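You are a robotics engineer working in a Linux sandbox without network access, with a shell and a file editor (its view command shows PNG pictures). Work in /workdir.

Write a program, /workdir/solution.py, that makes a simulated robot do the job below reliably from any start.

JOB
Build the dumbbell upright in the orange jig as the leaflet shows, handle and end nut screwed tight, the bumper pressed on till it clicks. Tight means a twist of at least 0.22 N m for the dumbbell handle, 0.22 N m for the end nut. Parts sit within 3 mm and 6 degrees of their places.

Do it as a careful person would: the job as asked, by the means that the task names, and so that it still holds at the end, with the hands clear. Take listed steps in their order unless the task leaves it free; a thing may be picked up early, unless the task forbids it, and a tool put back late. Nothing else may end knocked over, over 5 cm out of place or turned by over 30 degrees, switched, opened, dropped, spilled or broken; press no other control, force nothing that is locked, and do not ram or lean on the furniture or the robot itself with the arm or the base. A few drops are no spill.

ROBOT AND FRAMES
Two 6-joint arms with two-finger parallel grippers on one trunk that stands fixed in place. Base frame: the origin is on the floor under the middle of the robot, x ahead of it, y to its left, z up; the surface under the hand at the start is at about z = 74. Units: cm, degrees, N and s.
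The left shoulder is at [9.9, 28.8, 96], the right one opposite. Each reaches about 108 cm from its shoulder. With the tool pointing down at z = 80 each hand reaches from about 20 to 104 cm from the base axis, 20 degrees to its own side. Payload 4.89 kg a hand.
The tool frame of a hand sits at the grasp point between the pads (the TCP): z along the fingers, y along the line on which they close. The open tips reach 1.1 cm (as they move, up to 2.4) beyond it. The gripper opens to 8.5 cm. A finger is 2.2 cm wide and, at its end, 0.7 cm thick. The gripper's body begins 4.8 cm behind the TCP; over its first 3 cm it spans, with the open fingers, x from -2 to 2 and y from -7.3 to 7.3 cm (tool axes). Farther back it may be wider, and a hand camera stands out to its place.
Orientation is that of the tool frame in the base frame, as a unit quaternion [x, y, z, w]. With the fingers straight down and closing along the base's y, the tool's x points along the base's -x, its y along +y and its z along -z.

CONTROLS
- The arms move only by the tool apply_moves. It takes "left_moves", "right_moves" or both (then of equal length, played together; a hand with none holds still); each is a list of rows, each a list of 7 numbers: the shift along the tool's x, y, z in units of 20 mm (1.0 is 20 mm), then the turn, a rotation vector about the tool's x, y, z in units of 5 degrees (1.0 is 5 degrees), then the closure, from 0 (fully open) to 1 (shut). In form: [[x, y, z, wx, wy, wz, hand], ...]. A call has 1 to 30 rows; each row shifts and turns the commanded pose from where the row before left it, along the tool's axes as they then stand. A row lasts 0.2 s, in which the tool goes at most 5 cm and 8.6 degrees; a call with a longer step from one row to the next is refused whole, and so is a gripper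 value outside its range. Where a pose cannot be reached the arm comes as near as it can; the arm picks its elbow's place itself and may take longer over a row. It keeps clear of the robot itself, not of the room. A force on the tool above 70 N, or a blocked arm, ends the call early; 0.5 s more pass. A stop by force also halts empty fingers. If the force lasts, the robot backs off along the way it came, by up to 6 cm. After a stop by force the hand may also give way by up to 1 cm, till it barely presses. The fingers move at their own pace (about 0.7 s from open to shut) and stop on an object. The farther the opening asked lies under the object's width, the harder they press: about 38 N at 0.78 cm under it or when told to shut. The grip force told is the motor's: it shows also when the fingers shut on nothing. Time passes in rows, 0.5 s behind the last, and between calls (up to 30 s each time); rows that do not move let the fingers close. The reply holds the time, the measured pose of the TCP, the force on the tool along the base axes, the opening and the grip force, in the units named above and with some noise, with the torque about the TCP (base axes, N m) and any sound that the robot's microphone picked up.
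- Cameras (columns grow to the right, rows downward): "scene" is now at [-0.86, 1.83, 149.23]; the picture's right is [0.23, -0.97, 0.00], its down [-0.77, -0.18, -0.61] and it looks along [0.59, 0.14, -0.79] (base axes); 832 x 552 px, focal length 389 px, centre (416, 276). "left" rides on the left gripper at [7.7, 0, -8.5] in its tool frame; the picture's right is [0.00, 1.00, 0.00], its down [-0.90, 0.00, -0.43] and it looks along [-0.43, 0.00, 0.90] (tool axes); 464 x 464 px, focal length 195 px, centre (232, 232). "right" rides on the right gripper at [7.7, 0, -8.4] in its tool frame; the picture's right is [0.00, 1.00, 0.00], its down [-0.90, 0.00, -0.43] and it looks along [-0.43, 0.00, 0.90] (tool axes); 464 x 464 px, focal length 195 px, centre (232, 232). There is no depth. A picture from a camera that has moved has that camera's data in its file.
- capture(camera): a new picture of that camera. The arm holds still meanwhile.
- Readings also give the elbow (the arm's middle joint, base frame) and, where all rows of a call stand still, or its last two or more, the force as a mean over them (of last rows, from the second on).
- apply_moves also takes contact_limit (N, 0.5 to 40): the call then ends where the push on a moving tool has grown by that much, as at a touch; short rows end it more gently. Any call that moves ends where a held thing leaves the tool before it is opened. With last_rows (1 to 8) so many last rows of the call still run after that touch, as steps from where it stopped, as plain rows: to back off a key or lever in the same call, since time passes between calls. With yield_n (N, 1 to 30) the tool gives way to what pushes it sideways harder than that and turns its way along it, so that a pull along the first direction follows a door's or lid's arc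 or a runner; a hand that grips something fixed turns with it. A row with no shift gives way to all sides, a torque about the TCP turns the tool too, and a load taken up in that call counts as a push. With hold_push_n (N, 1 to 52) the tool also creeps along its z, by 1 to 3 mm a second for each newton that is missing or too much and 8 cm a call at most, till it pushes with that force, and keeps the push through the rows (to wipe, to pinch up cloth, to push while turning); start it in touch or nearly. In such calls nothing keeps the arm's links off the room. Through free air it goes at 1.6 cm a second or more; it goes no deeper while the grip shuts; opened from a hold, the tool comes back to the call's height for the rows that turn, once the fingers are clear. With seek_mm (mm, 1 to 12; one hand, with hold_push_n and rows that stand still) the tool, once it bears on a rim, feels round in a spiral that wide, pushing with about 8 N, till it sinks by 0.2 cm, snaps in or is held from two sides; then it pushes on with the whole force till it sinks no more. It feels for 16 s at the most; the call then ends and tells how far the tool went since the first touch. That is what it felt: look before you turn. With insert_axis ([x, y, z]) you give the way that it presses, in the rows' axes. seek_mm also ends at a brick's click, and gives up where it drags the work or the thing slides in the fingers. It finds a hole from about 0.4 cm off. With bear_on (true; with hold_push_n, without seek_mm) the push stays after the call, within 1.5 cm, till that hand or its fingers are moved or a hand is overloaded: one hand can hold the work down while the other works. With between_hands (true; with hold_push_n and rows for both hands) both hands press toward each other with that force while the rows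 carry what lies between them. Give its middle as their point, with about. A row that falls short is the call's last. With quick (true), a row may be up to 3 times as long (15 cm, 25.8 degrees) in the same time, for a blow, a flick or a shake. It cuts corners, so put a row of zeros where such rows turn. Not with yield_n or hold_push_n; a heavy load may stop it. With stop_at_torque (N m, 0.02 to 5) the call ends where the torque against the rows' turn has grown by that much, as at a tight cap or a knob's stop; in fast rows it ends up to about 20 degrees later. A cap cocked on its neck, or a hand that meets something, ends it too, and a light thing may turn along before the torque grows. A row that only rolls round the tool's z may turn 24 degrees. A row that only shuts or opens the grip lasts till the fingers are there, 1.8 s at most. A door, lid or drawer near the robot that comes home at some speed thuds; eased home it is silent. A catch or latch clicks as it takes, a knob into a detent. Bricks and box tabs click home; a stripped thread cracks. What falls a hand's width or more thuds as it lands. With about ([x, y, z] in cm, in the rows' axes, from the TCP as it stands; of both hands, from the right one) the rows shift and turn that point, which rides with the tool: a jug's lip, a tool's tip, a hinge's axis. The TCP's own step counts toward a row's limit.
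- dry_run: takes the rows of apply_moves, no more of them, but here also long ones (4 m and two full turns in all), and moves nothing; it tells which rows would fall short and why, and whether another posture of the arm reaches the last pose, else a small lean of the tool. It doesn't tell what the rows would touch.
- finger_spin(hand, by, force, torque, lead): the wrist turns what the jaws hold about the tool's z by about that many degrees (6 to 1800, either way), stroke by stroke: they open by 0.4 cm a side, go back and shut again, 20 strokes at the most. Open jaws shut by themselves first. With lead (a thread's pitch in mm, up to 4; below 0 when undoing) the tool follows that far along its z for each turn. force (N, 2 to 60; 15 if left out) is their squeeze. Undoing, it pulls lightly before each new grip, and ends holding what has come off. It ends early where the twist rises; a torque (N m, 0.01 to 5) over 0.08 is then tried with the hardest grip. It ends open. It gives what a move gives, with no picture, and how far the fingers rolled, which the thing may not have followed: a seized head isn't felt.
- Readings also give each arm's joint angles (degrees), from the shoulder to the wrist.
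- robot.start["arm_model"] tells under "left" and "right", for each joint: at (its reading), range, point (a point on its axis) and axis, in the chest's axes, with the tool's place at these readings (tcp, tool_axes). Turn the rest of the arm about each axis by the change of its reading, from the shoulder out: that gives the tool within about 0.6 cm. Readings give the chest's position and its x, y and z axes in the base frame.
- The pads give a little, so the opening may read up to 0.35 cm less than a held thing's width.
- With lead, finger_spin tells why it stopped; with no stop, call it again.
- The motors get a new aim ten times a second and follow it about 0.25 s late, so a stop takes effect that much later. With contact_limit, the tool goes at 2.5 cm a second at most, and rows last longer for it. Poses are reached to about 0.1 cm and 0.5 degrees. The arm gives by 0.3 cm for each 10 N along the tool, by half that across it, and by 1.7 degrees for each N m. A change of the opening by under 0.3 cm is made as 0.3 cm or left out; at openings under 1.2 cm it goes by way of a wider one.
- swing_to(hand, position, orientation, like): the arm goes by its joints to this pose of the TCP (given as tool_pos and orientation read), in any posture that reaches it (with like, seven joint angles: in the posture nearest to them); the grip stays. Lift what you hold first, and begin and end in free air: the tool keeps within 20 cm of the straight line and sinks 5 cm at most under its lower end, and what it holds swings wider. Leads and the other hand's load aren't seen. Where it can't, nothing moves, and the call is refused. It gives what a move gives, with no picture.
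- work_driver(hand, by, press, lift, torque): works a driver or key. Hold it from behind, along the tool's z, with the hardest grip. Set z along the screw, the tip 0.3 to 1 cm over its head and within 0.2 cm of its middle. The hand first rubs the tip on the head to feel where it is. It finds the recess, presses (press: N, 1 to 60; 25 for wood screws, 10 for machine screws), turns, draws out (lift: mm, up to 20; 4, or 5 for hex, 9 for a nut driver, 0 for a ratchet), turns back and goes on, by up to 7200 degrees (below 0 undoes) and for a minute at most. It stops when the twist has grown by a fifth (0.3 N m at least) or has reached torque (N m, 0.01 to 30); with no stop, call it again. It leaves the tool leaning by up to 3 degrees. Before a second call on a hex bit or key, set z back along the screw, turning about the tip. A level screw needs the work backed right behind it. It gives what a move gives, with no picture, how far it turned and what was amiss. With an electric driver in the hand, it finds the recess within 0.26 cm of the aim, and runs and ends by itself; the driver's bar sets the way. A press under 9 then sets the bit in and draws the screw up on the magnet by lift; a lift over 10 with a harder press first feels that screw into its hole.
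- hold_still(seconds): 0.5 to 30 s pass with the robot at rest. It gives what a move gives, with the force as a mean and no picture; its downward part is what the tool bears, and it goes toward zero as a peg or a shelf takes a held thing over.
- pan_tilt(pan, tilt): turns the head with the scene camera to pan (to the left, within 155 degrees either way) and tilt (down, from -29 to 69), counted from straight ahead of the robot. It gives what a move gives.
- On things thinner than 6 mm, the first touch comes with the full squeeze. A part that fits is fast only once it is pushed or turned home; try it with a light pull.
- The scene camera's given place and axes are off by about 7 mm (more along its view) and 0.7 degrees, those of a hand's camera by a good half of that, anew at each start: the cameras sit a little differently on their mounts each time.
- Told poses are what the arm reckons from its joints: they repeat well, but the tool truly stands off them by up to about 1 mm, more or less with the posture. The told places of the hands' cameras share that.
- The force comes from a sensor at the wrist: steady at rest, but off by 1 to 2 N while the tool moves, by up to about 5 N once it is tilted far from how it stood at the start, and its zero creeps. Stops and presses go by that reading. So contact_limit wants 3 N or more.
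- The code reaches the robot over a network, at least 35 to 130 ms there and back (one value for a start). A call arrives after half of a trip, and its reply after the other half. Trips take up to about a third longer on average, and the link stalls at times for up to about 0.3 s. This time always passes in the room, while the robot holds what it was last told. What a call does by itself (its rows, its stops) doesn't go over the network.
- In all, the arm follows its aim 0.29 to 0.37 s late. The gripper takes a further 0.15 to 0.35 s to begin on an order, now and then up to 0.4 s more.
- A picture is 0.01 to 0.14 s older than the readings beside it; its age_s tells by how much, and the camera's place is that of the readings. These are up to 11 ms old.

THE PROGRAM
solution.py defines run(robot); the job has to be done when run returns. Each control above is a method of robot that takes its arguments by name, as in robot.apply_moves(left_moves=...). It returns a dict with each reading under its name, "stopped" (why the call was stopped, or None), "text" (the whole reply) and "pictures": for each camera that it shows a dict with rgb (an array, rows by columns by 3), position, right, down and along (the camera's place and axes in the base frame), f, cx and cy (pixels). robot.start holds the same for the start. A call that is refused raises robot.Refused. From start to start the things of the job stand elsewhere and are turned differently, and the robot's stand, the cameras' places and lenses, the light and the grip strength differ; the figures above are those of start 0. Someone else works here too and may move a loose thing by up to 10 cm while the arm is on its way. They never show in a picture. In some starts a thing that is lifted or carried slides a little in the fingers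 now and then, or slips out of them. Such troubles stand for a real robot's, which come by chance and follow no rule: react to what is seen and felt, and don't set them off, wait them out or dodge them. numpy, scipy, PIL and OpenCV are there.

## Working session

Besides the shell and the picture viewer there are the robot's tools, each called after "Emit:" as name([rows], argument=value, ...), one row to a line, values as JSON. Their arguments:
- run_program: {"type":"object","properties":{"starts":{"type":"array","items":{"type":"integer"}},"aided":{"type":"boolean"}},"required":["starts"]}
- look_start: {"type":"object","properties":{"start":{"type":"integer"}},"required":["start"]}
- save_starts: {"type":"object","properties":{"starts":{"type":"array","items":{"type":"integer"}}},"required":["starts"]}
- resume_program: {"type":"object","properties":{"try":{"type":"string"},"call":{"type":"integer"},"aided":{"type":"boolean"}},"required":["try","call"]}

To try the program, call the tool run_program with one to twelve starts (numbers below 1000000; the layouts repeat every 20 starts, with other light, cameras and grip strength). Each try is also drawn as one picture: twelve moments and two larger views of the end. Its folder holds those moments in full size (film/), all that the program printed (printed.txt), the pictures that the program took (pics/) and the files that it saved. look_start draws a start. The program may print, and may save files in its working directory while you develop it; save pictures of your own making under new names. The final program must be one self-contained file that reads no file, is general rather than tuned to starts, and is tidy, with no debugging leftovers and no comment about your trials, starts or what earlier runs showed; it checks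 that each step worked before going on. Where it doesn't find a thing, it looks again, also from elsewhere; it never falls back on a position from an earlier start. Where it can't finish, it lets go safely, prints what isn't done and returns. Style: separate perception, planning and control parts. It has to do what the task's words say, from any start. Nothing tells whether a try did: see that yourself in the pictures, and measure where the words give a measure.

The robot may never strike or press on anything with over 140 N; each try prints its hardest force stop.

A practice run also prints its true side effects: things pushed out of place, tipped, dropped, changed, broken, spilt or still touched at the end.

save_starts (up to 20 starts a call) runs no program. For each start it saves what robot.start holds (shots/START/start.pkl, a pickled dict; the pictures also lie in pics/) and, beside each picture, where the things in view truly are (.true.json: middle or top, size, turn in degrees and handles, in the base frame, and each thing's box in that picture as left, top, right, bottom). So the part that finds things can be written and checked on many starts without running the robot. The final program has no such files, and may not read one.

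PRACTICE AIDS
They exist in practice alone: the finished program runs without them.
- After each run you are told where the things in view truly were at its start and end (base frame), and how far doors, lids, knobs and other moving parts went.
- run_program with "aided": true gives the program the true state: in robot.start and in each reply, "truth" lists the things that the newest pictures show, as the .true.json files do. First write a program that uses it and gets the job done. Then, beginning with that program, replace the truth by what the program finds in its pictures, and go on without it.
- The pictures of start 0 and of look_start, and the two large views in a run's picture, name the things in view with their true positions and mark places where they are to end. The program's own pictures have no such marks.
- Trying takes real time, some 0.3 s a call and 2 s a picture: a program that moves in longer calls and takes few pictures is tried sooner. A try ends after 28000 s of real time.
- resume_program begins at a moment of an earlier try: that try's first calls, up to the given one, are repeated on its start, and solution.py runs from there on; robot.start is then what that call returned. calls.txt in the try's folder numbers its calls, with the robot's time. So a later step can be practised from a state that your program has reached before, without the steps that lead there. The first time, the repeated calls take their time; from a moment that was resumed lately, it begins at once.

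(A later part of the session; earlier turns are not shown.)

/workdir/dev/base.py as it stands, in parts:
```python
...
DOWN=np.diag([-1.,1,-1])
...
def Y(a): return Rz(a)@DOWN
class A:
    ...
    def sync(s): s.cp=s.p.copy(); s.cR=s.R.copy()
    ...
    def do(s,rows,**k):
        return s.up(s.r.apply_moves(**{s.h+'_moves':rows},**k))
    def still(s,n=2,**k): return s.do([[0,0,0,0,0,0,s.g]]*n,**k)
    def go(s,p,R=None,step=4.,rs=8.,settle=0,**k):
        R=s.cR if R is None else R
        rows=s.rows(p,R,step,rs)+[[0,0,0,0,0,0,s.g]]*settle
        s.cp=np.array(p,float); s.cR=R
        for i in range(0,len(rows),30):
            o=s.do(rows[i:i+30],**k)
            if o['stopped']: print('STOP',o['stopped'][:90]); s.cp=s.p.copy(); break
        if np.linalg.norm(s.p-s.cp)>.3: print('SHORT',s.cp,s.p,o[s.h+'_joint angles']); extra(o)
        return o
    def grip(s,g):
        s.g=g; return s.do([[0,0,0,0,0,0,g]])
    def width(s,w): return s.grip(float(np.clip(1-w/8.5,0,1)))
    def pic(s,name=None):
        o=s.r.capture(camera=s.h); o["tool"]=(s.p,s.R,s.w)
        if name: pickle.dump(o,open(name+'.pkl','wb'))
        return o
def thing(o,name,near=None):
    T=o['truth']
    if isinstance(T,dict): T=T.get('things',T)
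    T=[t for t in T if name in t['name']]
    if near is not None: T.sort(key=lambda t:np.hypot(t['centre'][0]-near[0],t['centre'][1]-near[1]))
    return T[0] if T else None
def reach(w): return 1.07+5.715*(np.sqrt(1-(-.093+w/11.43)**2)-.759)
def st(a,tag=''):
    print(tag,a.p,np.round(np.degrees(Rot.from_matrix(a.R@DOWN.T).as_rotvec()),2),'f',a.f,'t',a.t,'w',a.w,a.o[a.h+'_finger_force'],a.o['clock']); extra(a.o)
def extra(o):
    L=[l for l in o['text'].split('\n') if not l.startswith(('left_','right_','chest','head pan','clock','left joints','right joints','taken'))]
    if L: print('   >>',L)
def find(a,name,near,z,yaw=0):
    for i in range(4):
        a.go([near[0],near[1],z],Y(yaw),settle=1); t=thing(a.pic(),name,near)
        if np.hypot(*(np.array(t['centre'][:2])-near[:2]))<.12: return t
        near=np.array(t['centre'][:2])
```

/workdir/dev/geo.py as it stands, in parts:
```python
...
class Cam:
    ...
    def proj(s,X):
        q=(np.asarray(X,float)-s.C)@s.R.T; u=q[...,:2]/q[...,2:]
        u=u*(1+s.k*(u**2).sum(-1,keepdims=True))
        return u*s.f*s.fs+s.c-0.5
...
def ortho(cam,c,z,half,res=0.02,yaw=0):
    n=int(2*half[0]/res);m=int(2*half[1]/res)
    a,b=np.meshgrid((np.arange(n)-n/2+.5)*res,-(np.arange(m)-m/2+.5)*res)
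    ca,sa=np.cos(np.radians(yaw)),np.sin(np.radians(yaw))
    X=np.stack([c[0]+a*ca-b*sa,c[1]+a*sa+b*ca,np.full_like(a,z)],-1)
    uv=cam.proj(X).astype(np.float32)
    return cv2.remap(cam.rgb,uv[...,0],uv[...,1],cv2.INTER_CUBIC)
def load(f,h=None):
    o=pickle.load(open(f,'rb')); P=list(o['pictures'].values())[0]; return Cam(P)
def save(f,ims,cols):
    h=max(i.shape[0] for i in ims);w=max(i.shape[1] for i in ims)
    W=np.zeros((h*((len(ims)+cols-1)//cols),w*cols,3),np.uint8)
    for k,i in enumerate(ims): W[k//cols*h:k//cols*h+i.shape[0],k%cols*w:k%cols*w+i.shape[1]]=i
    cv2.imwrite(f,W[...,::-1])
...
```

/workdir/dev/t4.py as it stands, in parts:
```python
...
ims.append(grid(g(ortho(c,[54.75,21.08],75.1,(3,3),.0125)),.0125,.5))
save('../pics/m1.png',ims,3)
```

```bash
cd /workdir; python - <<'EOF'
s=open('dev/base.py').read()
s=s.replace("""        if np.linalg.norm(s.p-s.cp)>.3: print('SHORT',s.cp,s.p,o[s.h+'_joint angles']); extra(o)
""","""        e=Rot.from_matrix(s.cR.T@s.R).as_rotvec(); d=s.p-s.cp
        if np.linalg.norm(d)>.3: print('SHORT',s.cp,s.p,o[s.h+'_joint angles']); extra(o); s.sync()
        elif settle: s.cp=s.cp+.5*d; s.cR=s.cR@Rot.from_rotvec(.5*e).as_matrix()
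""").replace("R=s.cR if R is None else R\n","R=getattr(s,'aim',s.cR) if R is None else R; s.aim=R\n")
open('dev/base.py','w').write(s)
EOF
cat dev/base.py > solution.py; cat >> solution.py <<'EOF'
J=np.array([67.78,18.78])
def pick(a,col,near,d,yaw=0,lo=.15,h=104):
  for tr in range(3):
    a.go([*a.cp[:2],max(a.cp[2],h)]); a.go([*near,h],Y(yaw)); a.width(d+1.6)
    t=find(a,col,np.array(near),80,yaw); c=t['centre']; z=74+lo+reach(d)
    if 'nut' in col: a.go([c[0],c[1],80],Y((t['yaw']+30+30)%60-30))
    a.go([c[0],c[1],z],settle=1,contact_limit=8); a.grip(1); 
    a.go([c[0],c[1],z+3],settle=3); st(a,col+' lifted'); a.pic('held_'+col)
    if abs(a.w-d)<.4: return z-74
def shift(a,col,near,d,to,yaw=0,lo=.15):
  for tr in range(3):
    z0=pick(a,col,near,d,yaw,lo,h=95)
    if a.go([*to,z0+78.5])['stopped']: near=a.p[:2].copy(); continue
    a.go([*to,z0+73.8],contact_limit=5); a.width(d+1.5); a.go([*to,95]); return
def disc(a,col,near,d,zb,yaw=0):
    z0=pick(a,col,near,d,yaw)
    a.go([*a.cp[:2],z0+101])
    a.go([*J,z0+101],settle=1);a.go([*J,z0+99],settle=2); a.pic('above_'+col); print(a.p)
    a.go([*J,z0+zb-.3],step=.25,contact_limit=5); print('bottom z',a.p[2]-z0)
    if a.p[2]-z0>zb+.5:
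        a.still(5,hold_push_n=8,seek_mm=4); st(a,'seek'); a.sync()
        a.go([*a.p[:2],z0+zb-.3],step=.25,contact_limit=5); print('bottom z',a.p[2]-z0)
    a.width(d+1.2); a.go([*J,104]); print(thing(a.pic(),col,J))
def screw(L,n,lim=.15):
    for k in range(n):
        o=L.do([[0,0,.175*8.5/360/2,0,0,1.7,1]]*30,stop_at_torque=lim); L.sync(); st(L,'turn')
        if o['stopped']: return True
        w=L.w; L.width(w+1.2); L.do([[0,0,0,0,0,-4,L.g]]*12); L.grip(1); L.sync()
def run(robot):
    L=A(robot,'left',.2);R=A(robot,'right',.3)
    L.aim=R.aim=DOWN
    R.go([60,-30,105]); shift(R,'green',[91.4,-11],4.7,[62,-2]); shift(R,'blue',[75.7,9.4],5.5,[56,8],60); R.go([60,-30,105]);R.go([45,-45,105])
    shift(L,'nut',[77.8,19.2],4.1,[55,31],0,.3)
    L.go([55,31,105],Y(0)); L.width(5); L.go([52,-12,105])
    t=find(L,'handle',np.array([51.9,-12.1]),96); c=t['centre']
    L.go([c[0],c[1],88.4],settle=1); L.grip(1); L.go([c[0],c[1],99],settle=2)
    L.go([*J,99],Y(120),settle=2); L.go([*J,97.2],settle=2)
    L.go([*J,95],step=.1,contact_limit=5); st(L,'down')
    screw(L,1); L.width(5); L.go([*J,L.p[2]-1.3],Y(120),settle=1); L.grip(1); st(L,'collar'); screw(L,5)
    L.still(3); st(L); L.width(5.5); L.go([*J,104],settle=1); L.go([*J,104],Y(0),settle=1); L.pic('tower')
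    disc(L,'red',[45.3,28.1],5.9,92.8)
    disc(L,'blue',[56,8],5.5,94.2,60)
    disc(L,'yellow',[70.6,38.7],5.1,95.4)
    disc(L,'green',[62,-2],4.7,96.5)
    a=L
    z0=pick(a,'nut',[55,31],4.1,0,.3)
    a.go([*a.cp[:2],z0+101]); a.go([*J,z0+101],Y(120),settle=1);a.go([*J,z0+99],settle=2); st(a)
    a.go([*J,z0+97],step=.1,contact_limit=5); st(a,'nut down'); print('bottom z',a.p[2]-z0)
EOF
```

```text
(no output)
```

Emit:
resume_program(try="runs/008_start0", call=116, aided=true)

```text
start 0: the program ran to its end; ended at 476 s after 173 calls; force stops 0; side effects: db nut is still touched; picture: runs/012_start0/film.png
truly, at the start (base frame, cm): studded head middle [62.7, 31.7, 77.8], turned 178.0 degrees; green weight disc middle [91.4, -11.0, 74.5], turned 171.0 degrees; yellow weight disc middle [70.6, 38.7, 74.5], turned 90.0 degrees; blue weight disc middle [44.5, 18.1, 74.6], turned 34.0 degrees; red weight disc middle [45.3, 28.1, 74.7], turned -100.0 degrees; red weight disc middle [53.3, 40.7, 74.7], turned 162.0 degrees; blue weight disc middle [75.7, 9.4, 74.6], turned -131.0 degrees; yellow weight disc middle [54.8, 21.1, 74.5], turned 140.0 degrees; green weight disc middle [74.6, -18.5, 74.5], turned -112.0 degrees; dumbbell handle middle [48.0, -13.0, 75.9], turned -124.0 degrees; end nut middle [77.8, 19.2, 75.2], turned 140.0 degrees; end bumper middle [48.9, 9.1, 74.6], turned 69.0 degrees; leaflet middle [88.4, 46.3, 87.3], turned -95.0 degrees
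truly, at the end (base frame, cm): green weight disc middle [67.8, 18.8, 95.8], turned 169.0 degrees; yellow weight disc middle [70.5, 38.9, 74.5], turned 89.0 degrees; blue weight disc middle [67.9, 18.8, 79.1], turned 78.0 degrees; red weight disc middle [67.8, 18.8, 93.4], turned -100.0 degrees; red weight disc middle [67.9, 18.9, 80.4], turned -130.0 degrees; blue weight disc middle [67.7, 18.8, 94.7], turned -130.0 degrees; yellow weight disc middle [67.8, 18.8, 77.9], turned 143.0 degrees; green weight disc middle [67.8, 18.9, 76.9], turned -114.0 degrees; dumbbell handle middle [67.8, 18.8, 89.8], turned 58.0 degrees; end nut middle [67.8, 18.8, 99.6], turned -90.0 degrees; end bumper middle [48.9, 9.1, 74.6], turned 69.0 degrees; sports tape roll middle [52.8, -57.0, 75.2], turned 90.0 degrees; balm tin middle [63.8, -57.0, 75.1], turned -82.0 degrees; leaflet middle [88.4, 46.3, 87.3], turned -95.0 degrees; blue protein bar middle [54.8, -68.0, 74.9], turned -94.0 degrees; electrolyte box middle [63.3, -68.0, 75.3], turned -88.0 degrees
 18.77 95.63] [  0.     0.12 -26.02] f [0.1 0.1 0.1] t [ 0.01  0.   -0.04] w 1.16 38.4 327.5
red lifted [45.29 28.11 79.09] [0.11 0.11 0.11] f [ 0.3  0.2 -2.6] t [ 0.    0.04 -0.03] w 5.8 37.8 350.4
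[ 67.74  18.77 101.  ]
STOP stopped in row 26 (left hand): the force on the tool changed by as much as was asked; the 
bottom z 92.77964883124113
{'name': 'red weight disc', 'centre': [67.9, 18.8, 93.4], 'size': [5.9, 5.9, 1.4], 'yaw': -101.0, 'tilt': 0, 'foot_top_z': [92.7, 94.1]}
blue lifted [56.09  8.1  79.14] [ 0.12  0.   59.9 ] f [ 0.2  0.4 -2.2] t [-0.05  0.03 -0.03] w 5.4 38.2 377.9
[ 67.71  18.76 101.17]
bottom z 94.14085857747808
{'name': 'blue weight disc', 'centre': [67.7, 18.8, 94.7], 'size': [5.5, 5.5, 1.2], 'yaw': -131.0, 'tilt': 0, 'foot_top_z': [94.1, 95.3]}
yellow lifted [70.59 38.74 79.25] [-0.11  0.23  0.11] f [ 0.   0.2 -1.9] t [-0.01 -0.01 -0.02] w 5.08 37.7 402.6
STOP stopped in row 5 (left hand): the held thing left the tool; the commanded pose is now the 
[ 67.77  18.79 101.31]
STOP stopped in row 4 (left hand): the force on the tool changed by as much as was asked; the c
bottom z 98.73101663877026
seek [ 67.5   19.07 101.01] [-0.34 -0.34 -0.34] f [ 1.3 -2.2  8.2] t [-0.02 -0.07  0.02] w 0.0 27.9 426.2
   >> ['the left tool went since the first touch: [-0.28, 0.32, 0.03]']
STOP stopped in row 3 (left hand): the force on the tool changed by as much as was asked; the c
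bottom z 98.74101663877026
{'name': 'yellow weight disc', 'centre': [67.8, 18.8, 77.9], 'size': [5.1, 5.1, 1.1], 'yaw': 143.0, 'tilt': 0, 'foot_top_z': [77.4, 78.5]}
green lifted [61.88 -2.11 79.36] [ 0.23 -0.11  0.  ] f [-0.1  0.4 -1.5] t [-0.03 -0.02 -0.02] w 4.64 37.3 442.3
[ 67.74  18.7  101.33]
bottom z 96.27972739911615
{'name': 'green weight disc', 'centre': [67.8, 18.8, 76.9], 'size': [4.7, 4.7, 1.0], 'yaw': -115.0, 'tilt': 0, 'foot_top_z': [76.4, 77.4]}
nut lifted [55.18 31.1  79.59] [  0.     0.11 -10.1 ] f [-0.3  0.2 -2.1] t [-0.01 -0.05 -0.03] w 4.0 37.5 467.1
 [ 67.84  18.79 101.53] [ -0.14  -0.28 120.15] f [-0.1  0.1 -1.7] t [ 0.   -0.03 -0.02] w 4.0 37.5 474.5
STOP stopped in row 7 (left hand): the force on the tool changed by as much as was asked; the c
nut down [ 67.81  18.77 101.03] [ -0.14  -0.14 120.15] f [-0.3 -0.3 -2.6] t [-0.05  0.03 -0.02] w 4.0 37.3 476.4
   >> ["stopped in row 7 (left hand): the force on the tool changed by as much as was asked; the commanded pose now lies on the row's line, as far along as the tool got"]
bottom z 98.48811445730115
```

```bash
cd /workdir; head -30 runs/012_start0/printed.txt | cut -c1-200; tail -1 runs/012_start0/calls.txt
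```

```text
SHORT [ 91.4 -11.   95. ] [ 90.19 -12.01  95.34] [11.0, 72.2, 0.0, 2.2, 74.6, 90.2, 11.2]
   >> ['right hand out of reach, approached as far as the arm can: row 10 (row 10: joint 3 at its end (1 is at the shoulder); short by 1.6 cm and 0.0 degrees)']
green lifted [ 91.4  -11.02  79.33] [-0.11 -0.11  0.  ] f [ 0.2  0.  -1.3] t [ 0.    0.04 -0.02] w 4.64 37.5 174.6
blue lifted [75.71  9.42 79.16] [ 0.12  0.   60.  ] f [-0.1 -0.2 -2.3] t [ 0.02 -0.02 -0.01] w 5.4 37.8 194.6
STOP stopped in row 2 (right hand): the force on the tool changed by as much as was asked; the 
SHORT [ 60. -30. 105.] [ 60.29 -30.1  105.  ] [-1.7, 7.9, 0.0, 95.2, 102.9, 89.8, -61.7]
nut lifted [77.72 19.18 79.56] [-0.11  0.11 -9.87] f [ 0.2  0.3 -1.9] t [-0.02  0.02 -0.03] w 4.0 37.8 220.9
STOP stopped in row 2 (left hand): the force on the tool changed by as much as was asked; the c
STOP stopped in row 7 (left hand): the force on the tool changed by as much as was asked; the c
down [67.79 18.81 96.96] [  0.14   0.   119.9 ] f [ 0.3  0.2 -2.2] t [-0.02  0.03 -0.01] w 1.16 38.0 249.4
   >> ["stopped in row 7 (left hand): the force on the tool changed by as much as was asked; the commanded pose now lies on the row's line, as far along as the tool got"]
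turn [67.76 18.76 96.91] [  -0.     -0.   -135.08] f [ 0.1  0.  -3.9] t [ 0.01  0.   -0.02] w 1.16 38.1 256.1
collar [67.73 18.84 95.7 ] [  0.28   0.14 119.9 ] f [1.5 1.3 2. ] t [-0.04 -0.06 -0.01] w 1.16 37.5 266.4
turn [67.75 18.77 95.59] [  -0.     -0.15 -134.97] f [ 0.  -0.7 -2.6] t [-0.03 -0.04 -0.02] w 1.16 38.2 273.9
turn [67.78 18.78 95.55] [   0.16   -0.   -149.98] f [ 0.1 -0.4 -2.6] t [-0.01 -0.02 -0.03] w 1.16 37.6 288.0
turn [67.77 18.77 95.54] [  -0.      0.17 -165.18] f [ 0.   0.2 -2.5] t [-0.02  0.01 -0.03] w 1.16 37.8 302.2
turn [67.77 18.77 95.53] [  0.18   0.   179.77] f [-0.3  0.6 -2.5] t [-0.08 -0.05 -0.04] w 1.16 38.0 316.3
turn [67.78 18.77 95.63] [  0.     0.12 -26.13] f [0.1 0.3 0.1] t [-0.02  0.   -0.05] w 1.16 37.7 326.3
   >> ['stopped in row 11 (left hand): the torque grew by the amount asked; the commanded pose is now the measured one']
 [67.78 18.77 95.63] [  0.     0.12 -26.02] f [0.1 0.1 0.1] t [ 0.01  0.   -0.04] w 1.16 38.4 327.5
red lifted [45.29 28.11 79.09] [0.11 0.11 0.11] f [ 0.3  0.2 -2.6] t [ 0.    0.04 -0.03] w 5.8 37.8 350.4
[ 67.74  18.77 101.  ]
STOP stopped in row 26 (left hand): the force on the tool changed by as much as was asked; the 
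bottom z 92.77964883124113
{'name': 'red weight disc', 'centre': [67.9, 18.8, 93.4], 'size': [5.9, 5.9, 1.4], 'yaw': -101.0, 'tilt': 0, 'foot_top_z': [92.7, 94.1]}
blue lifted [56.09  8.1  79.14] [ 0.12  0.   59.9 ] f [ 0.2  0.4 -2.2] t [-0.05  0.03 -0.03] w 5.4 38.2 377.9
[ 67.71  18.76 101.17]
bottom z 94.14085857747808
{'name': 'blue weight disc', 'centre': [67.7, 18.8, 94.7], 'size': [5.5, 5.5, 1.2], 'yaw': -131.0, 'tilt': 0, 'foot_top_z': [94.1, 95.3]}
yellow lifted [70.59 38.74 79.25] [-0.11  0.23  0.11] f [ 0.   0.2 -1.9] t [-0.01 -0.01 -0.02] w 5.08 37.7 402.6
289 476.4 s apply_moves
```

```bash
cd /workdir; awk '$2>386 && $2<398' runs/012_start0/calls.txt | tr '\n' ';'; python - <<'EOF'
s=open('solution.py').read()
s=s.replace("""    z0=pick(a,col,near,d,yaw)
    a.go([*a.cp[:2],z0+101])
""","""    while True:
        z0=pick(a,col,near,d,yaw)
        if not a.go([*a.cp[:2],z0+101])['stopped']: break
        st(a,'slipped')
""")
s=s[:s.index('def run')]+'''
def run(robot):
    L=A(robot,'left',.2);R=A(robot,'right',.3)
    L.aim=R.aim=DOWN
    disc(L,'yellow',[70.6,38.7],5.1,95.4)
    disc(L,'green',[62,-2],4.7,96.5)
    a=L
    z0=pick(a,'nut',[55,31],4.1,0,.3)
    a.go([*a.cp[:2],z0+101]); a.go([*J,z0+101],Y(120),settle=1);a.go([*J,z0+99],settle=2); st(a)
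    a.go([*J,z0+97],step=.1,contact_limit=5); st(a,'nut down'); print('bottom z',a.p[2]-z0)
    a.still(8,hold_push_n=4); st(a,'push');print('bottom z',a.p[2]-z0,thing(a.pic(),'nut')); a.sync()
    for k in range(6):
        o=a.do([[0,0,0,0,0,3,1]]*16,stop_at_torque=.15,hold_push_n=4); a.sync(); st(a,'turn'); print('bottom z',a.p[2]-z0,thing(a.pic(),'nut'))
        if o['stopped']: break
        a.width(6);a.do([[0,0,0,0,0,-4,a.g]]*12); a.grip(1); st(a,'regrip')
'''
open('solution.py','w').write(s)
EOF
```

```text
232 387.8 s apply_moves;233 389.5 s apply_moves;234 390.6 s apply_moves;235 390.6 s capture;236 391.5 s apply_moves;237 393.7 s apply_moves;238 394.6 s apply_moves;239 396.6 s apply_moves;240 396.7 s capture;
```

Emit:
resume_program(try="runs/012_start0", call=235, aided=true)

```text
start 0: the program ran to its end; ended at 486 s after 73 calls; force stops 0; side effects: db handle is still touched; picture: runs/013_start0/film.png
truly, at the start (base frame, cm): studded head middle [62.7, 31.7, 77.8], turned 178.0 degrees; green weight disc middle [91.4, -11.0, 74.5], turned 171.0 degrees; yellow weight disc middle [70.6, 38.7, 74.5], turned 90.0 degrees; blue weight disc middle [44.5, 18.1, 74.6], turned 34.0 degrees; red weight disc middle [45.3, 28.1, 74.7], turned -100.0 degrees; red weight disc middle [53.3, 40.7, 74.7], turned 162.0 degrees; blue weight disc middle [75.7, 9.4, 74.6], turned -131.0 degrees; yellow weight disc middle [54.8, 21.1, 74.5], turned 140.0 degrees; green weight disc middle [74.6, -18.5, 74.5], turned -112.0 degrees; dumbbell handle middle [48.0, -13.0, 75.9], turned -124.0 degrees; end nut middle [77.8, 19.2, 75.2], turned 140.0 degrees; end bumper middle [48.9, 9.1, 74.6], turned 69.0 degrees; leaflet middle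 [88.4, 46.3, 87.3], turned -95.0 degrees
truly, at the end (base frame, cm): green weight disc middle [67.8, 18.8, 94.3], turned 166.0 degrees; yellow weight disc middle [67.8, 18.8, 93.2], turned 126.0 degrees; blue weight disc middle [67.9, 18.8, 79.1], turned 81.0 degrees; red weight disc middle [45.5, 28.7, 74.7], turned -103.0 degrees; red weight disc middle [67.9, 18.8, 80.4], turned -127.0 degrees; blue weight disc middle [57.7, 7.1, 74.6], turned -133.0 degrees; yellow weight disc middle [67.8, 18.8, 77.9], turned 146.0 degrees; green weight disc middle [67.8, 18.8, 76.9], turned -112.0 degrees; dumbbell handle middle [67.8, 18.8, 89.8], turned 58.0 degrees; end nut middle [56.7, 30.4, 75.2], turned 172.0 degrees; end bumper middle [48.9, 9.1, 74.6], turned 69.0 degrees; sports tape roll middle [52.8, -57.0, 75.2], turned 90.0 degrees; balm tin middle [63.8, -57.0, 75.1], turned -82.0 degrees; leaflet middle [89.0, 46.3, 87.3], turned -94.0 degrees; blue protein bar middle [54.8, -68.0, 74.9], turned -94.0 degrees; electrolyte box middle [63.3, -68.0, 75.3], turned -88.0 degrees
-0.04 -0.05 -0.01] w 3.56 1.9 400.0
   >> ['heard: thud', 'stopped in row 6 (left hand): the held thing left the tool; the commanded pose is now the measured one']
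yellow lifted [76.22 41.43 79.21] [0.   0.   0.34] f [ 0.1 -0.4 -1.5] t [ 0.07  0.01 -0.02] w 5.0 37.7 412.7
[ 67.8   18.81 101.25]
bottom z 95.22101663877027
{'name': 'yellow weight disc', 'centre': [67.8, 18.8, 93.2], 'size': [5.1, 5.1, 1.1], 'yaw': 126.0, 'tilt': 180, 'foot_top_z': [92.7, 93.8]}
green lifted [61.89 -2.08 79.29] [-0.11  0.11  0.34] f [-0.4  0.3 -1.4] t [-0.02 -0.07 -0.03] w 4.64 37.4 437.4
[ 67.8   18.76 101.34]
bottom z 96.35972739911615
{'name': 'green weight disc', 'centre': [67.8, 18.8, 94.3], 'size': [4.7, 4.7, 1.0], 'yaw': 167.0, 'tilt': 0, 'foot_top_z': [93.8, 94.8]}
nut lifted [55.21 31.09 79.54] [ 0.   -0.11 -9.87] f [ 0.2 -0.3 -2.1] t [ 0.06  0.01 -0.04] w 4.0 37.8 462.5
STOP stopped in row 6 (left hand): the held thing left the tool; the commanded pose is now the 
 [ 67.81  18.83 101.54] [ -0.28   0.   120.  ] f [-0.1  0.1  0.2] t [-0.01 -0.01  0.  ] w 0.0 27.5 469.7
STOP stopped in row 9 (left hand): the force on the tool changed by as much as was asked; the c
nut down [ 67.82  18.84 100.96] [ -0.28   0.   120.  ] f [-0.5  0.1  1.5] t [ 0.01 -0.06 -0.01] w 0.0 28.1 472.1
   >> ["stopped in row 9 (left hand): the force on the tool changed by as much as was asked; the commanded pose now lies on the row's line, as far along as the tool got"]
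bottom z 98.41811445730114
push [ 67.81  18.84 100.96] [ -0.28   0.   120.  ] f [-0.3  0.3  3.5] t [-0.01 -0.04 -0.01] w 0.0 27.8 474.4
bottom z 98.41811445730114 {'name': 'end nut', 'centre': [56.7, 30.4, 75.2], 'size': [4.0, 4.6, 2.4], 'yaw': 172.0, 'tilt': 0, 'foot_top_z': [74.0, 76.4]}
turn [ 67.82  18.8  100.96] [  -0.     -0.   -120.25] f [-0.6  0.5  3.7] t [-0.03 -0.1   0.01] w 0.0 27.7 478.3
bottom z 98.41811445730114 {'name': 'end nut', 'centre': [56.7, 30.4, 75.2], 'size': [4.0, 4.6, 2.4], 'yaw': 172.0, 'tilt': 0, 'foot_top_z': [74.0, 76.4]}
regrip [ 67.83  18.78 100.95] [  0.     0.14 120.25] f [-0.8  0.   3.3] t [-0.02 -0.02 -0.01] w 0.0 28.0 484.9
turn [ 67.83  18.78 100.95] [  0.     0.   115.07] f [-0.4  0.1  0.5] t [-0.01 -0.08 -0.02] w 0.0 29.3 485.9
   >> ['stopped in row 2 (left hand): the held thing left the tool; the commanded pose is now the measured one']
bottom z 98.40811445730115 {'name': 'end nut', 'centre': [56.7, 30.4, 75.2], 'size': [4.0, 4.6, 2.4], 'yaw': 172.0, 'tilt': 0, 'foot_top_z': [74.0, 76.4]}
```

```bash
cd /workdir; head -14 runs/013_start0/printed.txt | cut -c1-200; tail -1 runs/013_start0/calls.txt
```

```text
yellow lifted [70.58 38.72 79.26] [ 0.    0.23 -0.23] f [-0.3  0.1 -1.7] t [ 0.   -0.04 -0.02] w 5.08 37.6 397.8
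STOP stopped in row 6 (left hand): the held thing left the tool; the commanded pose is now the 
slipped [ 70.56  38.72 103.3 ] [ 0.   -0.23 -0.23] f [-0.2  0.4 -0.1] t [-0.04 -0.05 -0.01] w 3.56 1.9 400.0
   >> ['heard: thud', 'stopped in row 6 (left hand): the held thing left the tool; the commanded pose is now the measured one']
yellow lifted [76.22 41.43 79.21] [0.   0.   0.34] f [ 0.1 -0.4 -1.5] t [ 0.07  0.01 -0.02] w 5.0 37.7 412.7
[ 67.8   18.81 101.25]
bottom z 95.22101663877027
{'name': 'yellow weight disc', 'centre': [67.8, 18.8, 93.2], 'size': [5.1, 5.1, 1.1], 'yaw': 126.0, 'tilt': 180, 'foot_top_z': [92.7, 93.8]}
green lifted [61.89 -2.08 79.29] [-0.11  0.11  0.34] f [-0.4  0.3 -1.4] t [-0.02 -0.07 -0.03] w 4.64 37.4 437.4
[ 67.8   18.76 101.34]
bottom z 96.35972739911615
{'name': 'green weight disc', 'centre': [67.8, 18.8, 94.3], 'size': [4.7, 4.7, 1.0], 'yaw': 167.0, 'tilt': 0, 'foot_top_z': [93.8, 94.8]}
nut lifted [55.21 31.09 79.54] [ 0.   -0.11 -9.87] f [ 0.2 -0.3 -2.1] t [ 0.06  0.01 -0.04] w 4.0 37.8 462.5
STOP stopped in row 6 (left hand): the held thing left the tool; the commanded pose is now the 
308 485.9 s capture
```

```bash
cd /workdir; cat dev/base.py > solution.py; cat >> solution.py <<'EOF'
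def run(robot):
    L=A(robot,'left',0)
    t=[t for t in robot.start['truth'] if 'yellow' in t['name']] if isinstance(robot.start['truth'],list) else [t for t in robot.start['truth']['things'] if 'yellow' in t['name']]
    near=min((x['centre'] for x in t),key=lambda c:c[0]); a=L; d=5.1
    a.go([*near[:2],95],DOWN)
    for k in range(10):
        a.width(d+1.6); t=find(a,'yellow',np.array(near[:2]),80); c=near=t['centre']; z=74.15+reach(d)
        a.go([c[0],c[1],z],settle=1); a.grip(1); w=a.w
        step=(4,1.)[k%2]
        o=a.go([c[0],c[1],z+20],step=step,settle=2); t=thing(a.pic(f'held{k}'),'yellow',c)
        print(k,step,'w',w,a.w,'f',a.f[2],'rel',t and np.round(np.array(t['centre'])-a.p,2),t and t['tilt'],o['clock']); extra(o)
        if a.w>4.5:
            o=a.go([c[0],c[1],z+1],step=step); o=a.go([c[0],c[1],z],step=.5)
        else: a.go([c[0],c[1],88]); near=thing(a.pic(),'yellow',c)['centre']
        a.width(d+1.6)
EOF
```

```text
(no output)
```

Emit:
run_program(starts=[0,1,2,3], aided=true)

```text
start 0: the program ran to its end; ended at 146 s after 103 calls; force stops 0; side effects: none; picture: runs/014_start0/film.png
truly, at the start (base frame, cm): studded head middle [62.7, 31.7, 77.8], turned 178.0 degrees; green weight disc middle [91.4, -11.0, 74.5], turned 171.0 degrees; yellow weight disc middle [70.6, 38.7, 74.5], turned 90.0 degrees; blue weight disc middle [44.5, 18.1, 74.6], turned 34.0 degrees; red weight disc middle [45.3, 28.1, 74.7], turned -100.0 degrees; red weight disc middle [53.3, 40.7, 74.7], turned 162.0 degrees; blue weight disc middle [75.7, 9.4, 74.6], turned -131.0 degrees; yellow weight disc middle [54.8, 21.1, 74.5], turned 140.0 degrees; green weight disc middle [74.6, -18.5, 74.5], turned -112.0 degrees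; dumbbell handle middle [48.0, -13.0, 75.9], turned -124.0 degrees; end nut middle [77.8, 19.2, 75.2], turned 140.0 degrees; end bumper middle [48.9, 9.1, 74.6], turned 69.0 degrees; leaflet middle [88.4, 46.3, 87.3], turned -95.0 degrees
truly, at the end (base frame, cm): studded head middle [62.7, 31.7, 77.8], turned 178.0 degrees; green weight disc middle [91.4, -11.0, 74.5], turned 171.0 degrees; yellow weight disc middle [70.6, 38.7, 74.5], turned 90.0 degrees; blue weight disc middle [44.5, 18.1, 74.6], turned 34.0 degrees; red weight disc middle [45.3, 28.1, 74.7], turned -100.0 degrees; red weight disc middle [53.3, 40.7, 74.7], turned 162.0 degrees; blue weight disc middle [75.7, 9.4, 74.6], turned -131.0 degrees; yellow weight disc middle [55.1, 21.5, 74.5], turned 146.0 degrees; green weight disc middle [74.6, -18.5, 74.5], turned -112.0 degrees; dumbbell handle middle [48.0, -13.0, 75.9], turned -124.0 degrees; end nut middle [77.8, 19.2, 75.2], turned 140.0 degrees; end bumper middle [48.9, 9.1, 74.6], turned 69.0 degrees; leaflet middle [88.4, 46.3, 87.3], turned -95.0 degrees
0 4 w 5.08 5.08 f -1.9 rel [ 0.04 -0.01 -1.71] 0 10.1
1 1.0 w 5.08 5.08 f -1.7 rel [ 0.05  0.02 -1.7 ] 0 24.4
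2 4 w 5.08 5.08 f -1.3 rel [ 0.04  0.06 -1.73] 0 38.8
3 1.0 w 5.08 5.08 f -1.7 rel [ 0.05  0.04 -1.71] 0 52.9
4 4 w 5.08 5.08 f -1.2 rel [ 0.    0.04 -1.67] 0 67.1
5 1.0 w 5.08 5.08 f -1.6 rel [-0.01  0.05 -1.68] 0 82.8
6 4 w 5.08 5.08 f -1.6 rel [ 0.07  0.03 -1.67] 0 97.0
7 1.0 w 5.0 5.0 f -1.6 rel [-0.04 -0.02 -1.71] 0 111.1
8 4 w 5.0 5.0 f -1.5 rel [ 0.03  0.05 -1.71] 0 125.1
9 1.0 w 5.0 5.0 f -1.8 rel [ 0.1   0.06 -1.76] 0 139.4

start 1: the program ran to its end; ended at 153 s after 103 calls; force stops 0; side effects: none; picture: runs/014_start1/film.png
truly, at the start (base frame, cm): studded head middle [64.9, 22.5, 77.8], turned 130.0 degrees; green weight disc middle [55.2, 13.1, 74.5], turned 78.0 degrees; yellow weight disc middle [53.7, 25.8, 74.5], turned 62.0 degrees; blue weight disc middle [50.7, -24.0, 74.6], turned 30.0 degrees; red weight disc middle [55.3, 45.1, 74.7], turned 105.0 degrees; red weight disc middle [43.5, 21.9, 74.7], turned -2.0 degrees; blue weight disc middle [48.9, -4.2, 74.6], turned -178.0 degrees; yellow weight disc middle [64.7, 33.0, 74.5], turned 66.0 degrees; green weight disc middle [67.2, -24.5, 74.5], turned 3.0 degrees; dumbbell handle middle [70.6, 15.0, 75.9], turned -119.0 degrees; end nut middle [53.7, 5.3, 75.2], turned -66.0 degrees; end bumper middle [63.8, -1.6, 74.6], turned 116.0 degrees; leaflet middle [90.9, 34.9, 87.3], turned -90.0 degrees
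truly, at the end (base frame, cm): studded head middle [64.9, 22.5, 77.8], turned 130.0 degrees; green weight disc middle [55.2, 13.1, 74.5], turned 78.0 degrees; yellow weight disc middle [54.1, 25.8, 74.5], turned 57.0 degrees; blue weight disc middle [50.7, -24.0, 74.6], turned 30.0 degrees; red weight disc middle [55.3, 45.1, 74.7], turned 105.0 degrees; red weight disc middle [43.5, 21.9, 74.7], turned -2.0 degrees; blue weight disc middle [48.9, -4.2, 74.6], turned -178.0 degrees; yellow weight disc middle [64.7, 33.0, 74.5], turned 66.0 degrees; green weight disc middle [67.2, -24.5, 74.5], turned 3.0 degrees; dumbbell handle middle [70.6, 15.0, 75.9], turned -119.0 degrees; end nut middle [53.7, 5.3, 75.2], turned -66.0 degrees; end bumper middle [63.8, -1.6, 74.6], turned 116.0 degrees; leaflet middle [90.9, 34.9, 87.3], turned -90.0 degrees
0 4 w 5.09 5.09 f -2.0 rel [ 0.04  0.   -1.61] 0 10.2
1 1.0 w 5.09 5.09 f -2.3 rel [ 0.06 -0.01 -1.67] 0 25.2
2 4 w 5.09 5.09 f -1.2 rel [ 0.06 -0.03 -1.65] 0 40.2
3 1.0 w 5.09 5.09 f -1.7 rel [ 0.12  0.02 -1.66] 0 55.2
4 4 w 5.09 5.09 f -1.3 rel [-0.02 -0.01 -1.76] 0 71.2
5 1.0 w 5.09 5.09 f -1.6 rel [-0.03 -0.04 -1.71] 0 86.0
6 4 w 5.09 5.09 f -2.4 rel [ 0.11 -0.02 -1.71] 0 100.6
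7 1.0 w 5.09 5.09 f -1.9 rel [ 0.05 -0.01 -1.67] 0 115.4
8 4 w 5.09 5.09 f -1.8 rel [-0.06  0.01 -1.73] 0 130.4
9 1.0 w 4.99 4.99 f -1.8 rel [-0.09  0.   -1.7 ] 0 145.6

start 2: the program ran to its end; ended at 147 s after 109 calls; force stops 0; side effects: none; picture: runs/014_start2/film.png
truly, at the start (base frame, cm): studded head middle [54.5, 26.0, 77.8], turned 159.0 degrees; green weight disc middle [47.8, -2.1, 74.5], turned -110.0 degrees; yellow weight disc middle [66.4, 10.3, 74.5], turned -158.0 degrees; blue weight disc middle [50.5, -10.8, 74.6], turned 21.0 degrees; red weight disc middle [56.7, 37.4, 74.7], turned 164.0 degrees; red weight disc middle [70.0, 31.2, 74.7], turned 37.0 degrees; blue weight disc middle [65.2, -2.8, 74.6], turned -65.0 degrees; yellow weight disc middle [36.4, 29.1, 74.5], turned -165.0 degrees; green weight disc middle [61.6, -15.2, 74.5], turned -79.0 degrees; dumbbell handle middle [86.2, -15.8, 75.9], turned -154.0 degrees; end nut middle [39.3, 11.3, 75.2], turned -165.0 degrees; end bumper middle [70.0, -28.0, 74.6], turned 60.0 degrees; leaflet middle [85.7, 23.8, 87.3], turned -90.0 degrees
truly, at the end (base frame, cm): studded head middle [54.5, 26.0, 77.8], turned 159.0 degrees; green weight disc middle [47.8, -2.1, 74.5], turned -110.0 degrees; yellow weight disc middle [66.4, 10.3, 74.5], turned -158.0 degrees; blue weight disc middle [50.5, -10.8, 74.6], turned 21.0 degrees; red weight disc middle [56.7, 37.4, 74.7], turned 164.0 degrees; red weight disc middle [70.0, 31.2, 74.7], turned 37.0 degrees; blue weight disc middle [65.2, -2.8, 74.6], turned -65.0 degrees; yellow weight disc middle [36.7, 28.0, 74.5], turned -169.0 degrees; green weight disc middle [61.6, -15.2, 74.5], turned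 -79.0 degrees; dumbbell handle middle [86.2, -15.8, 75.9], turned -154.0 degrees; end nut middle [39.3, 11.3, 75.2], turned -165.0 degrees; end bumper middle [70.0, -28.0, 74.6], turned 60.0 degrees
0 4 w 5.04 5.04 f -1.3 rel [ 0.05 -0.06 -1.73] 0 10.4
1 1.0 w 5.04 5.04 f -1.2 rel [ 0.05 -0.11 -1.69] 0 24.9
2 4 w 5.04 5.04 f -1.3 rel [ 0.01 -0.1  -1.73] 0 40.5
STOP stopped in row 7 (left hand): the held thing left the tool; the commanded pose is now the 
3 1.0 w 5.04 3.95 f -0.3 rel [-0.11 -0.16 -8.23] 0 51.8
   >> ['stopped in row 7 (left hand): the held thing left the tool; the commanded pose is now the measured one']
4 4 w 5.0 5.0 f -1.0 rel [ 0.04 -0.05 -1.7 ] 0 62.5
5 1.0 w 5.0 5.0 f -2.0 rel [ 0.02 -0.11 -1.77] 0 77.3
6 4 w 5.0 5.0 f -1.2 rel [ 0.1  -0.13 -1.65] 0 92.0
7 1.0 w 5.0 5.0 f -0.9 rel [ 0.05 -0.13 -1.7 ] 0 107.8
8 4 w 5.0 5.0 f -2.2 rel [ 0.05 -0.12 -1.75] 0 123.4
9 1.0 w 5.0 5.0 f -2.1 rel [ 0.   -0.14 -1.74] 0 139.7

start 3: the program ran to its end; ended at 153 s after 101 calls; force stops 0; side effects: none; picture: runs/014_start3/film.png
truly, at the start (base frame, cm): studded head middle [55.6, 31.9, 77.8], turned -45.0 degrees; green weight disc middle [68.3, -6.7, 74.5], turned -87.0 degrees; yellow weight disc middle [61.4, 14.5, 74.5], turned 63.0 degrees; blue weight disc middle [87.9, -9.3, 74.6], turned 156.0 degrees; red weight disc middle [76.5, -4.2, 74.7], turned 108.0 degrees; red weight disc middle [72.2, 33.7, 74.7], turned 103.0 degrees; blue weight disc middle [55.2, -6.1, 74.6], turned -156.0 degrees; yellow weight disc middle [78.2, 20.6, 74.5], turned -59.0 degrees; green weight disc middle [79.0, -16.1, 74.5], turned 47.0 degrees; dumbbell handle middle [65.3, -21.2, 75.9], turned 145.0 degrees; end nut middle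 [80.1, -31.3, 75.2], turned -2.0 degrees; end bumper middle [56.5, 7.3, 74.6], turned 9.0 degrees; leaflet middle [96.5, 20.8, 87.3], turned -87.0 degrees
truly, at the end (base frame, cm): studded head middle [55.6, 31.9, 77.8], turned -45.0 degrees; green weight disc middle [68.3, -6.7, 74.5], turned -87.0 degrees; yellow weight disc middle [61.5, 14.4, 74.5], turned 62.0 degrees; blue weight disc middle [87.9, -9.3, 74.6], turned 156.0 degrees; red weight disc middle [76.5, -4.2, 74.7], turned 108.0 degrees; red weight disc middle [72.2, 33.7, 74.7], turned 103.0 degrees; blue weight disc middle [55.2, -6.1, 74.6], turned -156.0 degrees; yellow weight disc middle [78.2, 20.6, 74.5], turned -59.0 degrees; green weight disc middle [79.0, -16.1, 74.5], turned 47.0 degrees; dumbbell handle middle [65.3, -21.2, 75.9], turned 145.0 degrees; end nut middle [80.1, -31.3, 75.2], turned -2.0 degrees; end bumper middle [56.5, 7.3, 74.6], turned 9.0 degrees; leaflet middle [96.5, 20.8, 87.3], turned -87.0 degrees
0 4 w 5.07 5.07 f -2.1 rel [-0.01  0.03 -1.71] 0 10.5
1 1.0 w 5.07 5.07 f -1.6 rel [ 0.    0.01 -1.73] 0 25.4
2 4 w 5.07 5.07 f -1.8 rel [-0.09  0.01 -1.63] 0 40.3
3 1.0 w 5.07 5.07 f -1.8 rel [-0.04 -0.05 -1.72] 0 55.5
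4 4 w 5.07 5.07 f -1.6 rel [ 0.01  0.01 -1.73] 0 70.2
5 1.0 w 5.07 5.07 f -1.5 rel [ 0.06 -0.04 -1.67] 0 85.5
6 4 w 5.07 5.07 f -1.1 rel [ 0.02 -0.02 -1.71] 0 100.6
7 1.0 w 5.07 5.07 f -1.4 rel [-0.06  0.01 -1.66] 0 115.6
8 4 w 5.07 5.07 f -1.7 rel [ 0.01  0.01 -1.67] 0 130.7
9 1.0 w 5.07 5.07 f -1.3 rel [ 0.    0.   -1.75] 0 145.7
```

```bash
cd /workdir; ls runs
```

```text
002_start1
003_start0
004_start0
005_start0
006_start0
007_start0
008_start0
009_start0
010_start0
011_start0
012_start0
013_start0
014_start0
014_start1
014_start2
014_start3
```

```bash
cd /workdir/dev; cat > t5.py <<'EOF'
from fit import *
ims=[]
for s in (0,9,15,17,18,8):
    d=pickle.load(open(f'../shots/{s}/start.pkl','rb')); c=Cam(d['pictures']['scene'])
    im=ortho(c,[65,10],74,(80,55),.25,-90); im=(255*(im/255)**.8).astype(np.uint8)
    for y in range(-60,91,10): cv2.putText(im,str(y),(int(320-(y-10)*4)-5,435),0,.33,(255,255,0)); im[425:,int(np.clip(320-(y-10)*4,0,639))]=255
    for x in range(20,121,10): cv2.putText(im,str(x),(8,int(220-(x-65)*4)+3),0,.33,(255,255,0)); im[int(220-(x-65)*4),:8]=255
    ims.append(im)
save('../pics/m1.png',ims,3)
EOF
python t5.py
```

```text
(no output)
```

View /workdir/pics/m1.png

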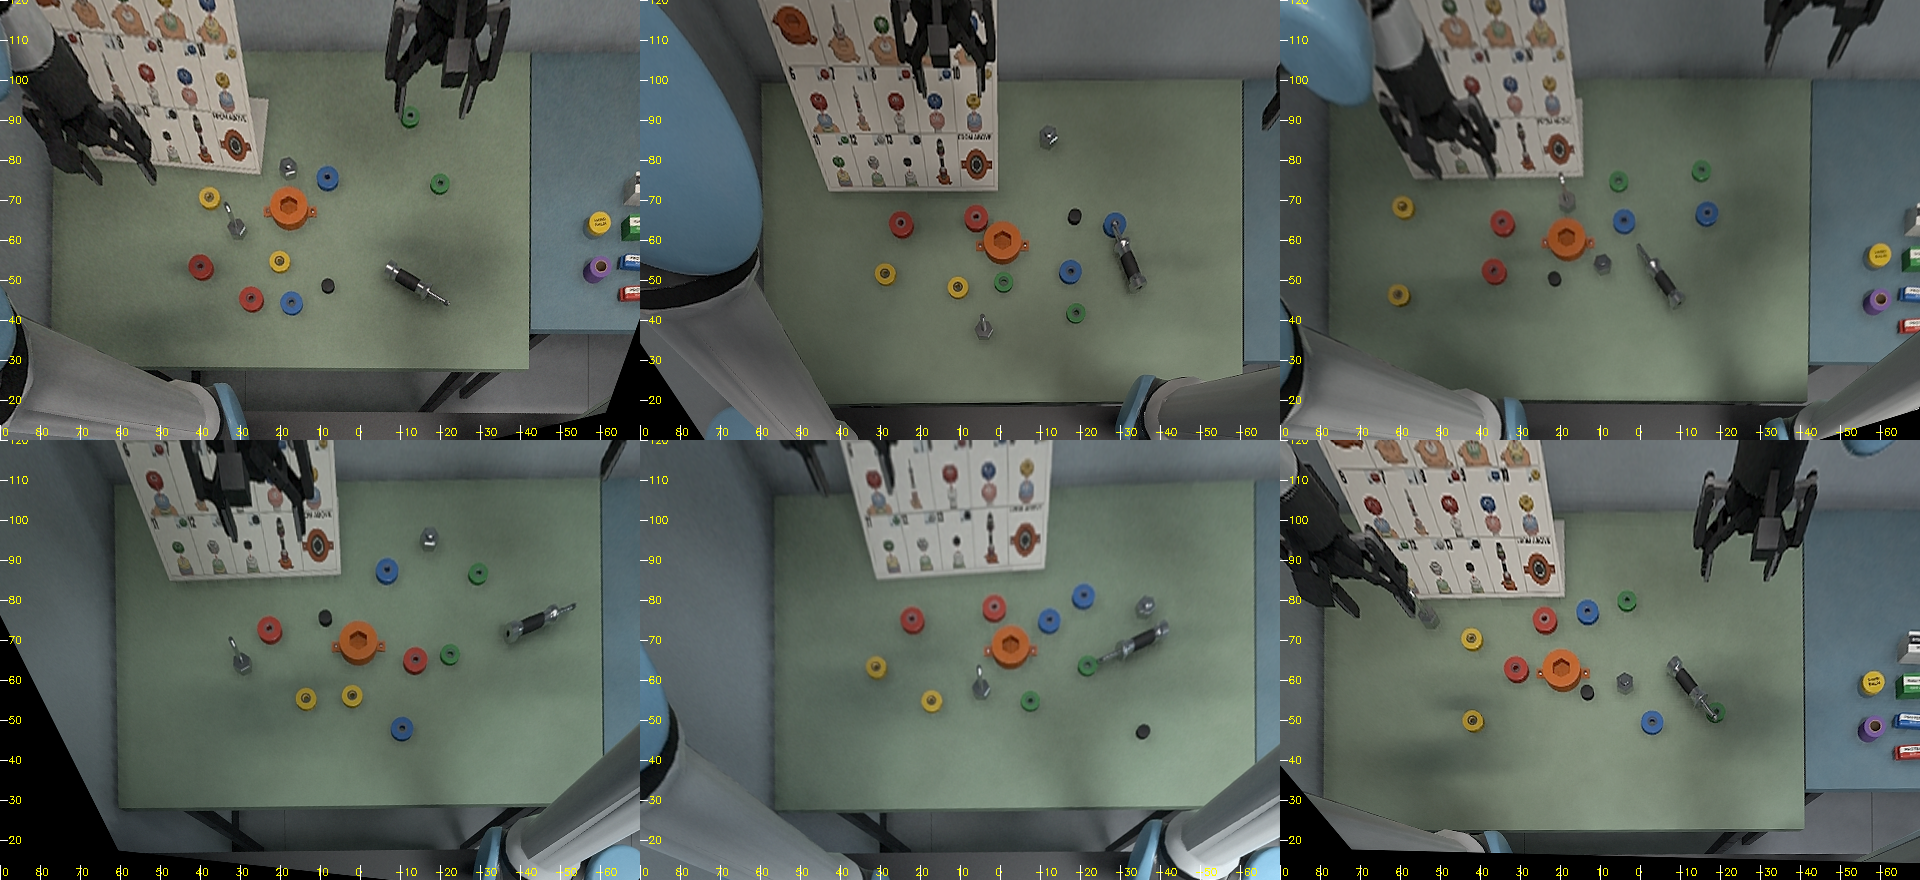

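```bash
cd /workdir/dev; cat > t6.py <<'EOF'
from fit import *
import collections
np.set_printoptions(suppress=True,precision=2,linewidth=150)
S=collections.defaultdict(list)
def feat(rgb):
    L=np.log(cv2.GaussianBlur(rgb.astype(np.float32),(0,0),.8)+8)
    return np.stack([L[...,0]-L[...,1],L[...,2]-L[...,1],L.mean(-1)],-1)
for s in range(20):
    d=pickle.load(open(f'../shots/{s}/start.pkl','rb'))
    for n in ('scene','left','right'):
        c=Cam(d['pictures'][n]); F=feat(c.rgb); T=json.load(open(f'../shots/{s}/pics/000_{n}.true.json'))['things']
        cen=np.mean([t['centre'] for t in T if 'disc' in t['name']] or [[60,0,0]],0)
        g=np.stack(np.meshgrid(np.arange(-20,20.)+cen[0]-8,np.arange(-20,20.)+cen[1],[74]),-1).reshape(-1,3); uv=c.proj(g).round().astype(int)
        ok=(uv>=0).all(1)&(uv[:,0]<F.shape[1])&(uv[:,1]<(F.shape[0] if n=='scene' else 260)); V=F[uv[ok,1],uv[ok,0]]; t0=np.median(V,0); S['tableabs'].append(t0)
        S['table']+=list(V[::20]-t0)
        for t in T:
            l,tp,r,b=t['box']; x,y=(l+r)/2,(tp+b)/2
            if n!='scene' and (b>255 or l<2 or r>460 or tp<2): continue
            if 'disc' in t['name']:
                for k in(-.34,.34): S[t['name']].append(F[int(y),int(x+k*(r-l))]-t0)
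            elif t['name'] in('end bumper','end nut'): S[t['name']].append(F[int(y),int(x)]-t0)
            elif t['name']=='leaflet' and n=='scene':
                Q=F[tp:b,l:r].reshape(-1,3)-t0; S['leaflet'].append(np.median(Q[Q[:,2]>np.percentile(Q[:,2],70)],0))
for k,v in S.items(): print(k,len(v),*np.percentile(v,[3,25,50,75,97],0).T)
ims=[]
for f in ['../runs/004_start0/hl0.pkl','../runs/004_start0/dr1.pkl','../runs/013_start0/held_yellow.pkl','../runs/013_start0/held_nut.pkl']:
    c=load(f);F=feat(c.rgb);F=F-np.median(F[:250].reshape(-1,3),0)
    ims+=[c.rgb[:380],np.clip(128+np.stack([F[...,0]*300,F[...,2]*40,F[...,1]*300],-1),0,255).astype(np.uint8)[:380]]
save('../pics/m1.png',ims,4)
EOF
python t6.py
```

```text
Traceback (most recent call last):
  File "/workdir/dev/t6.py", line 17, in <module>
    l,tp,r,b=t['box']; x,y=(l+r)/2,(tp+b)/2
             ~^^^^^^^
KeyError: 'box'
```

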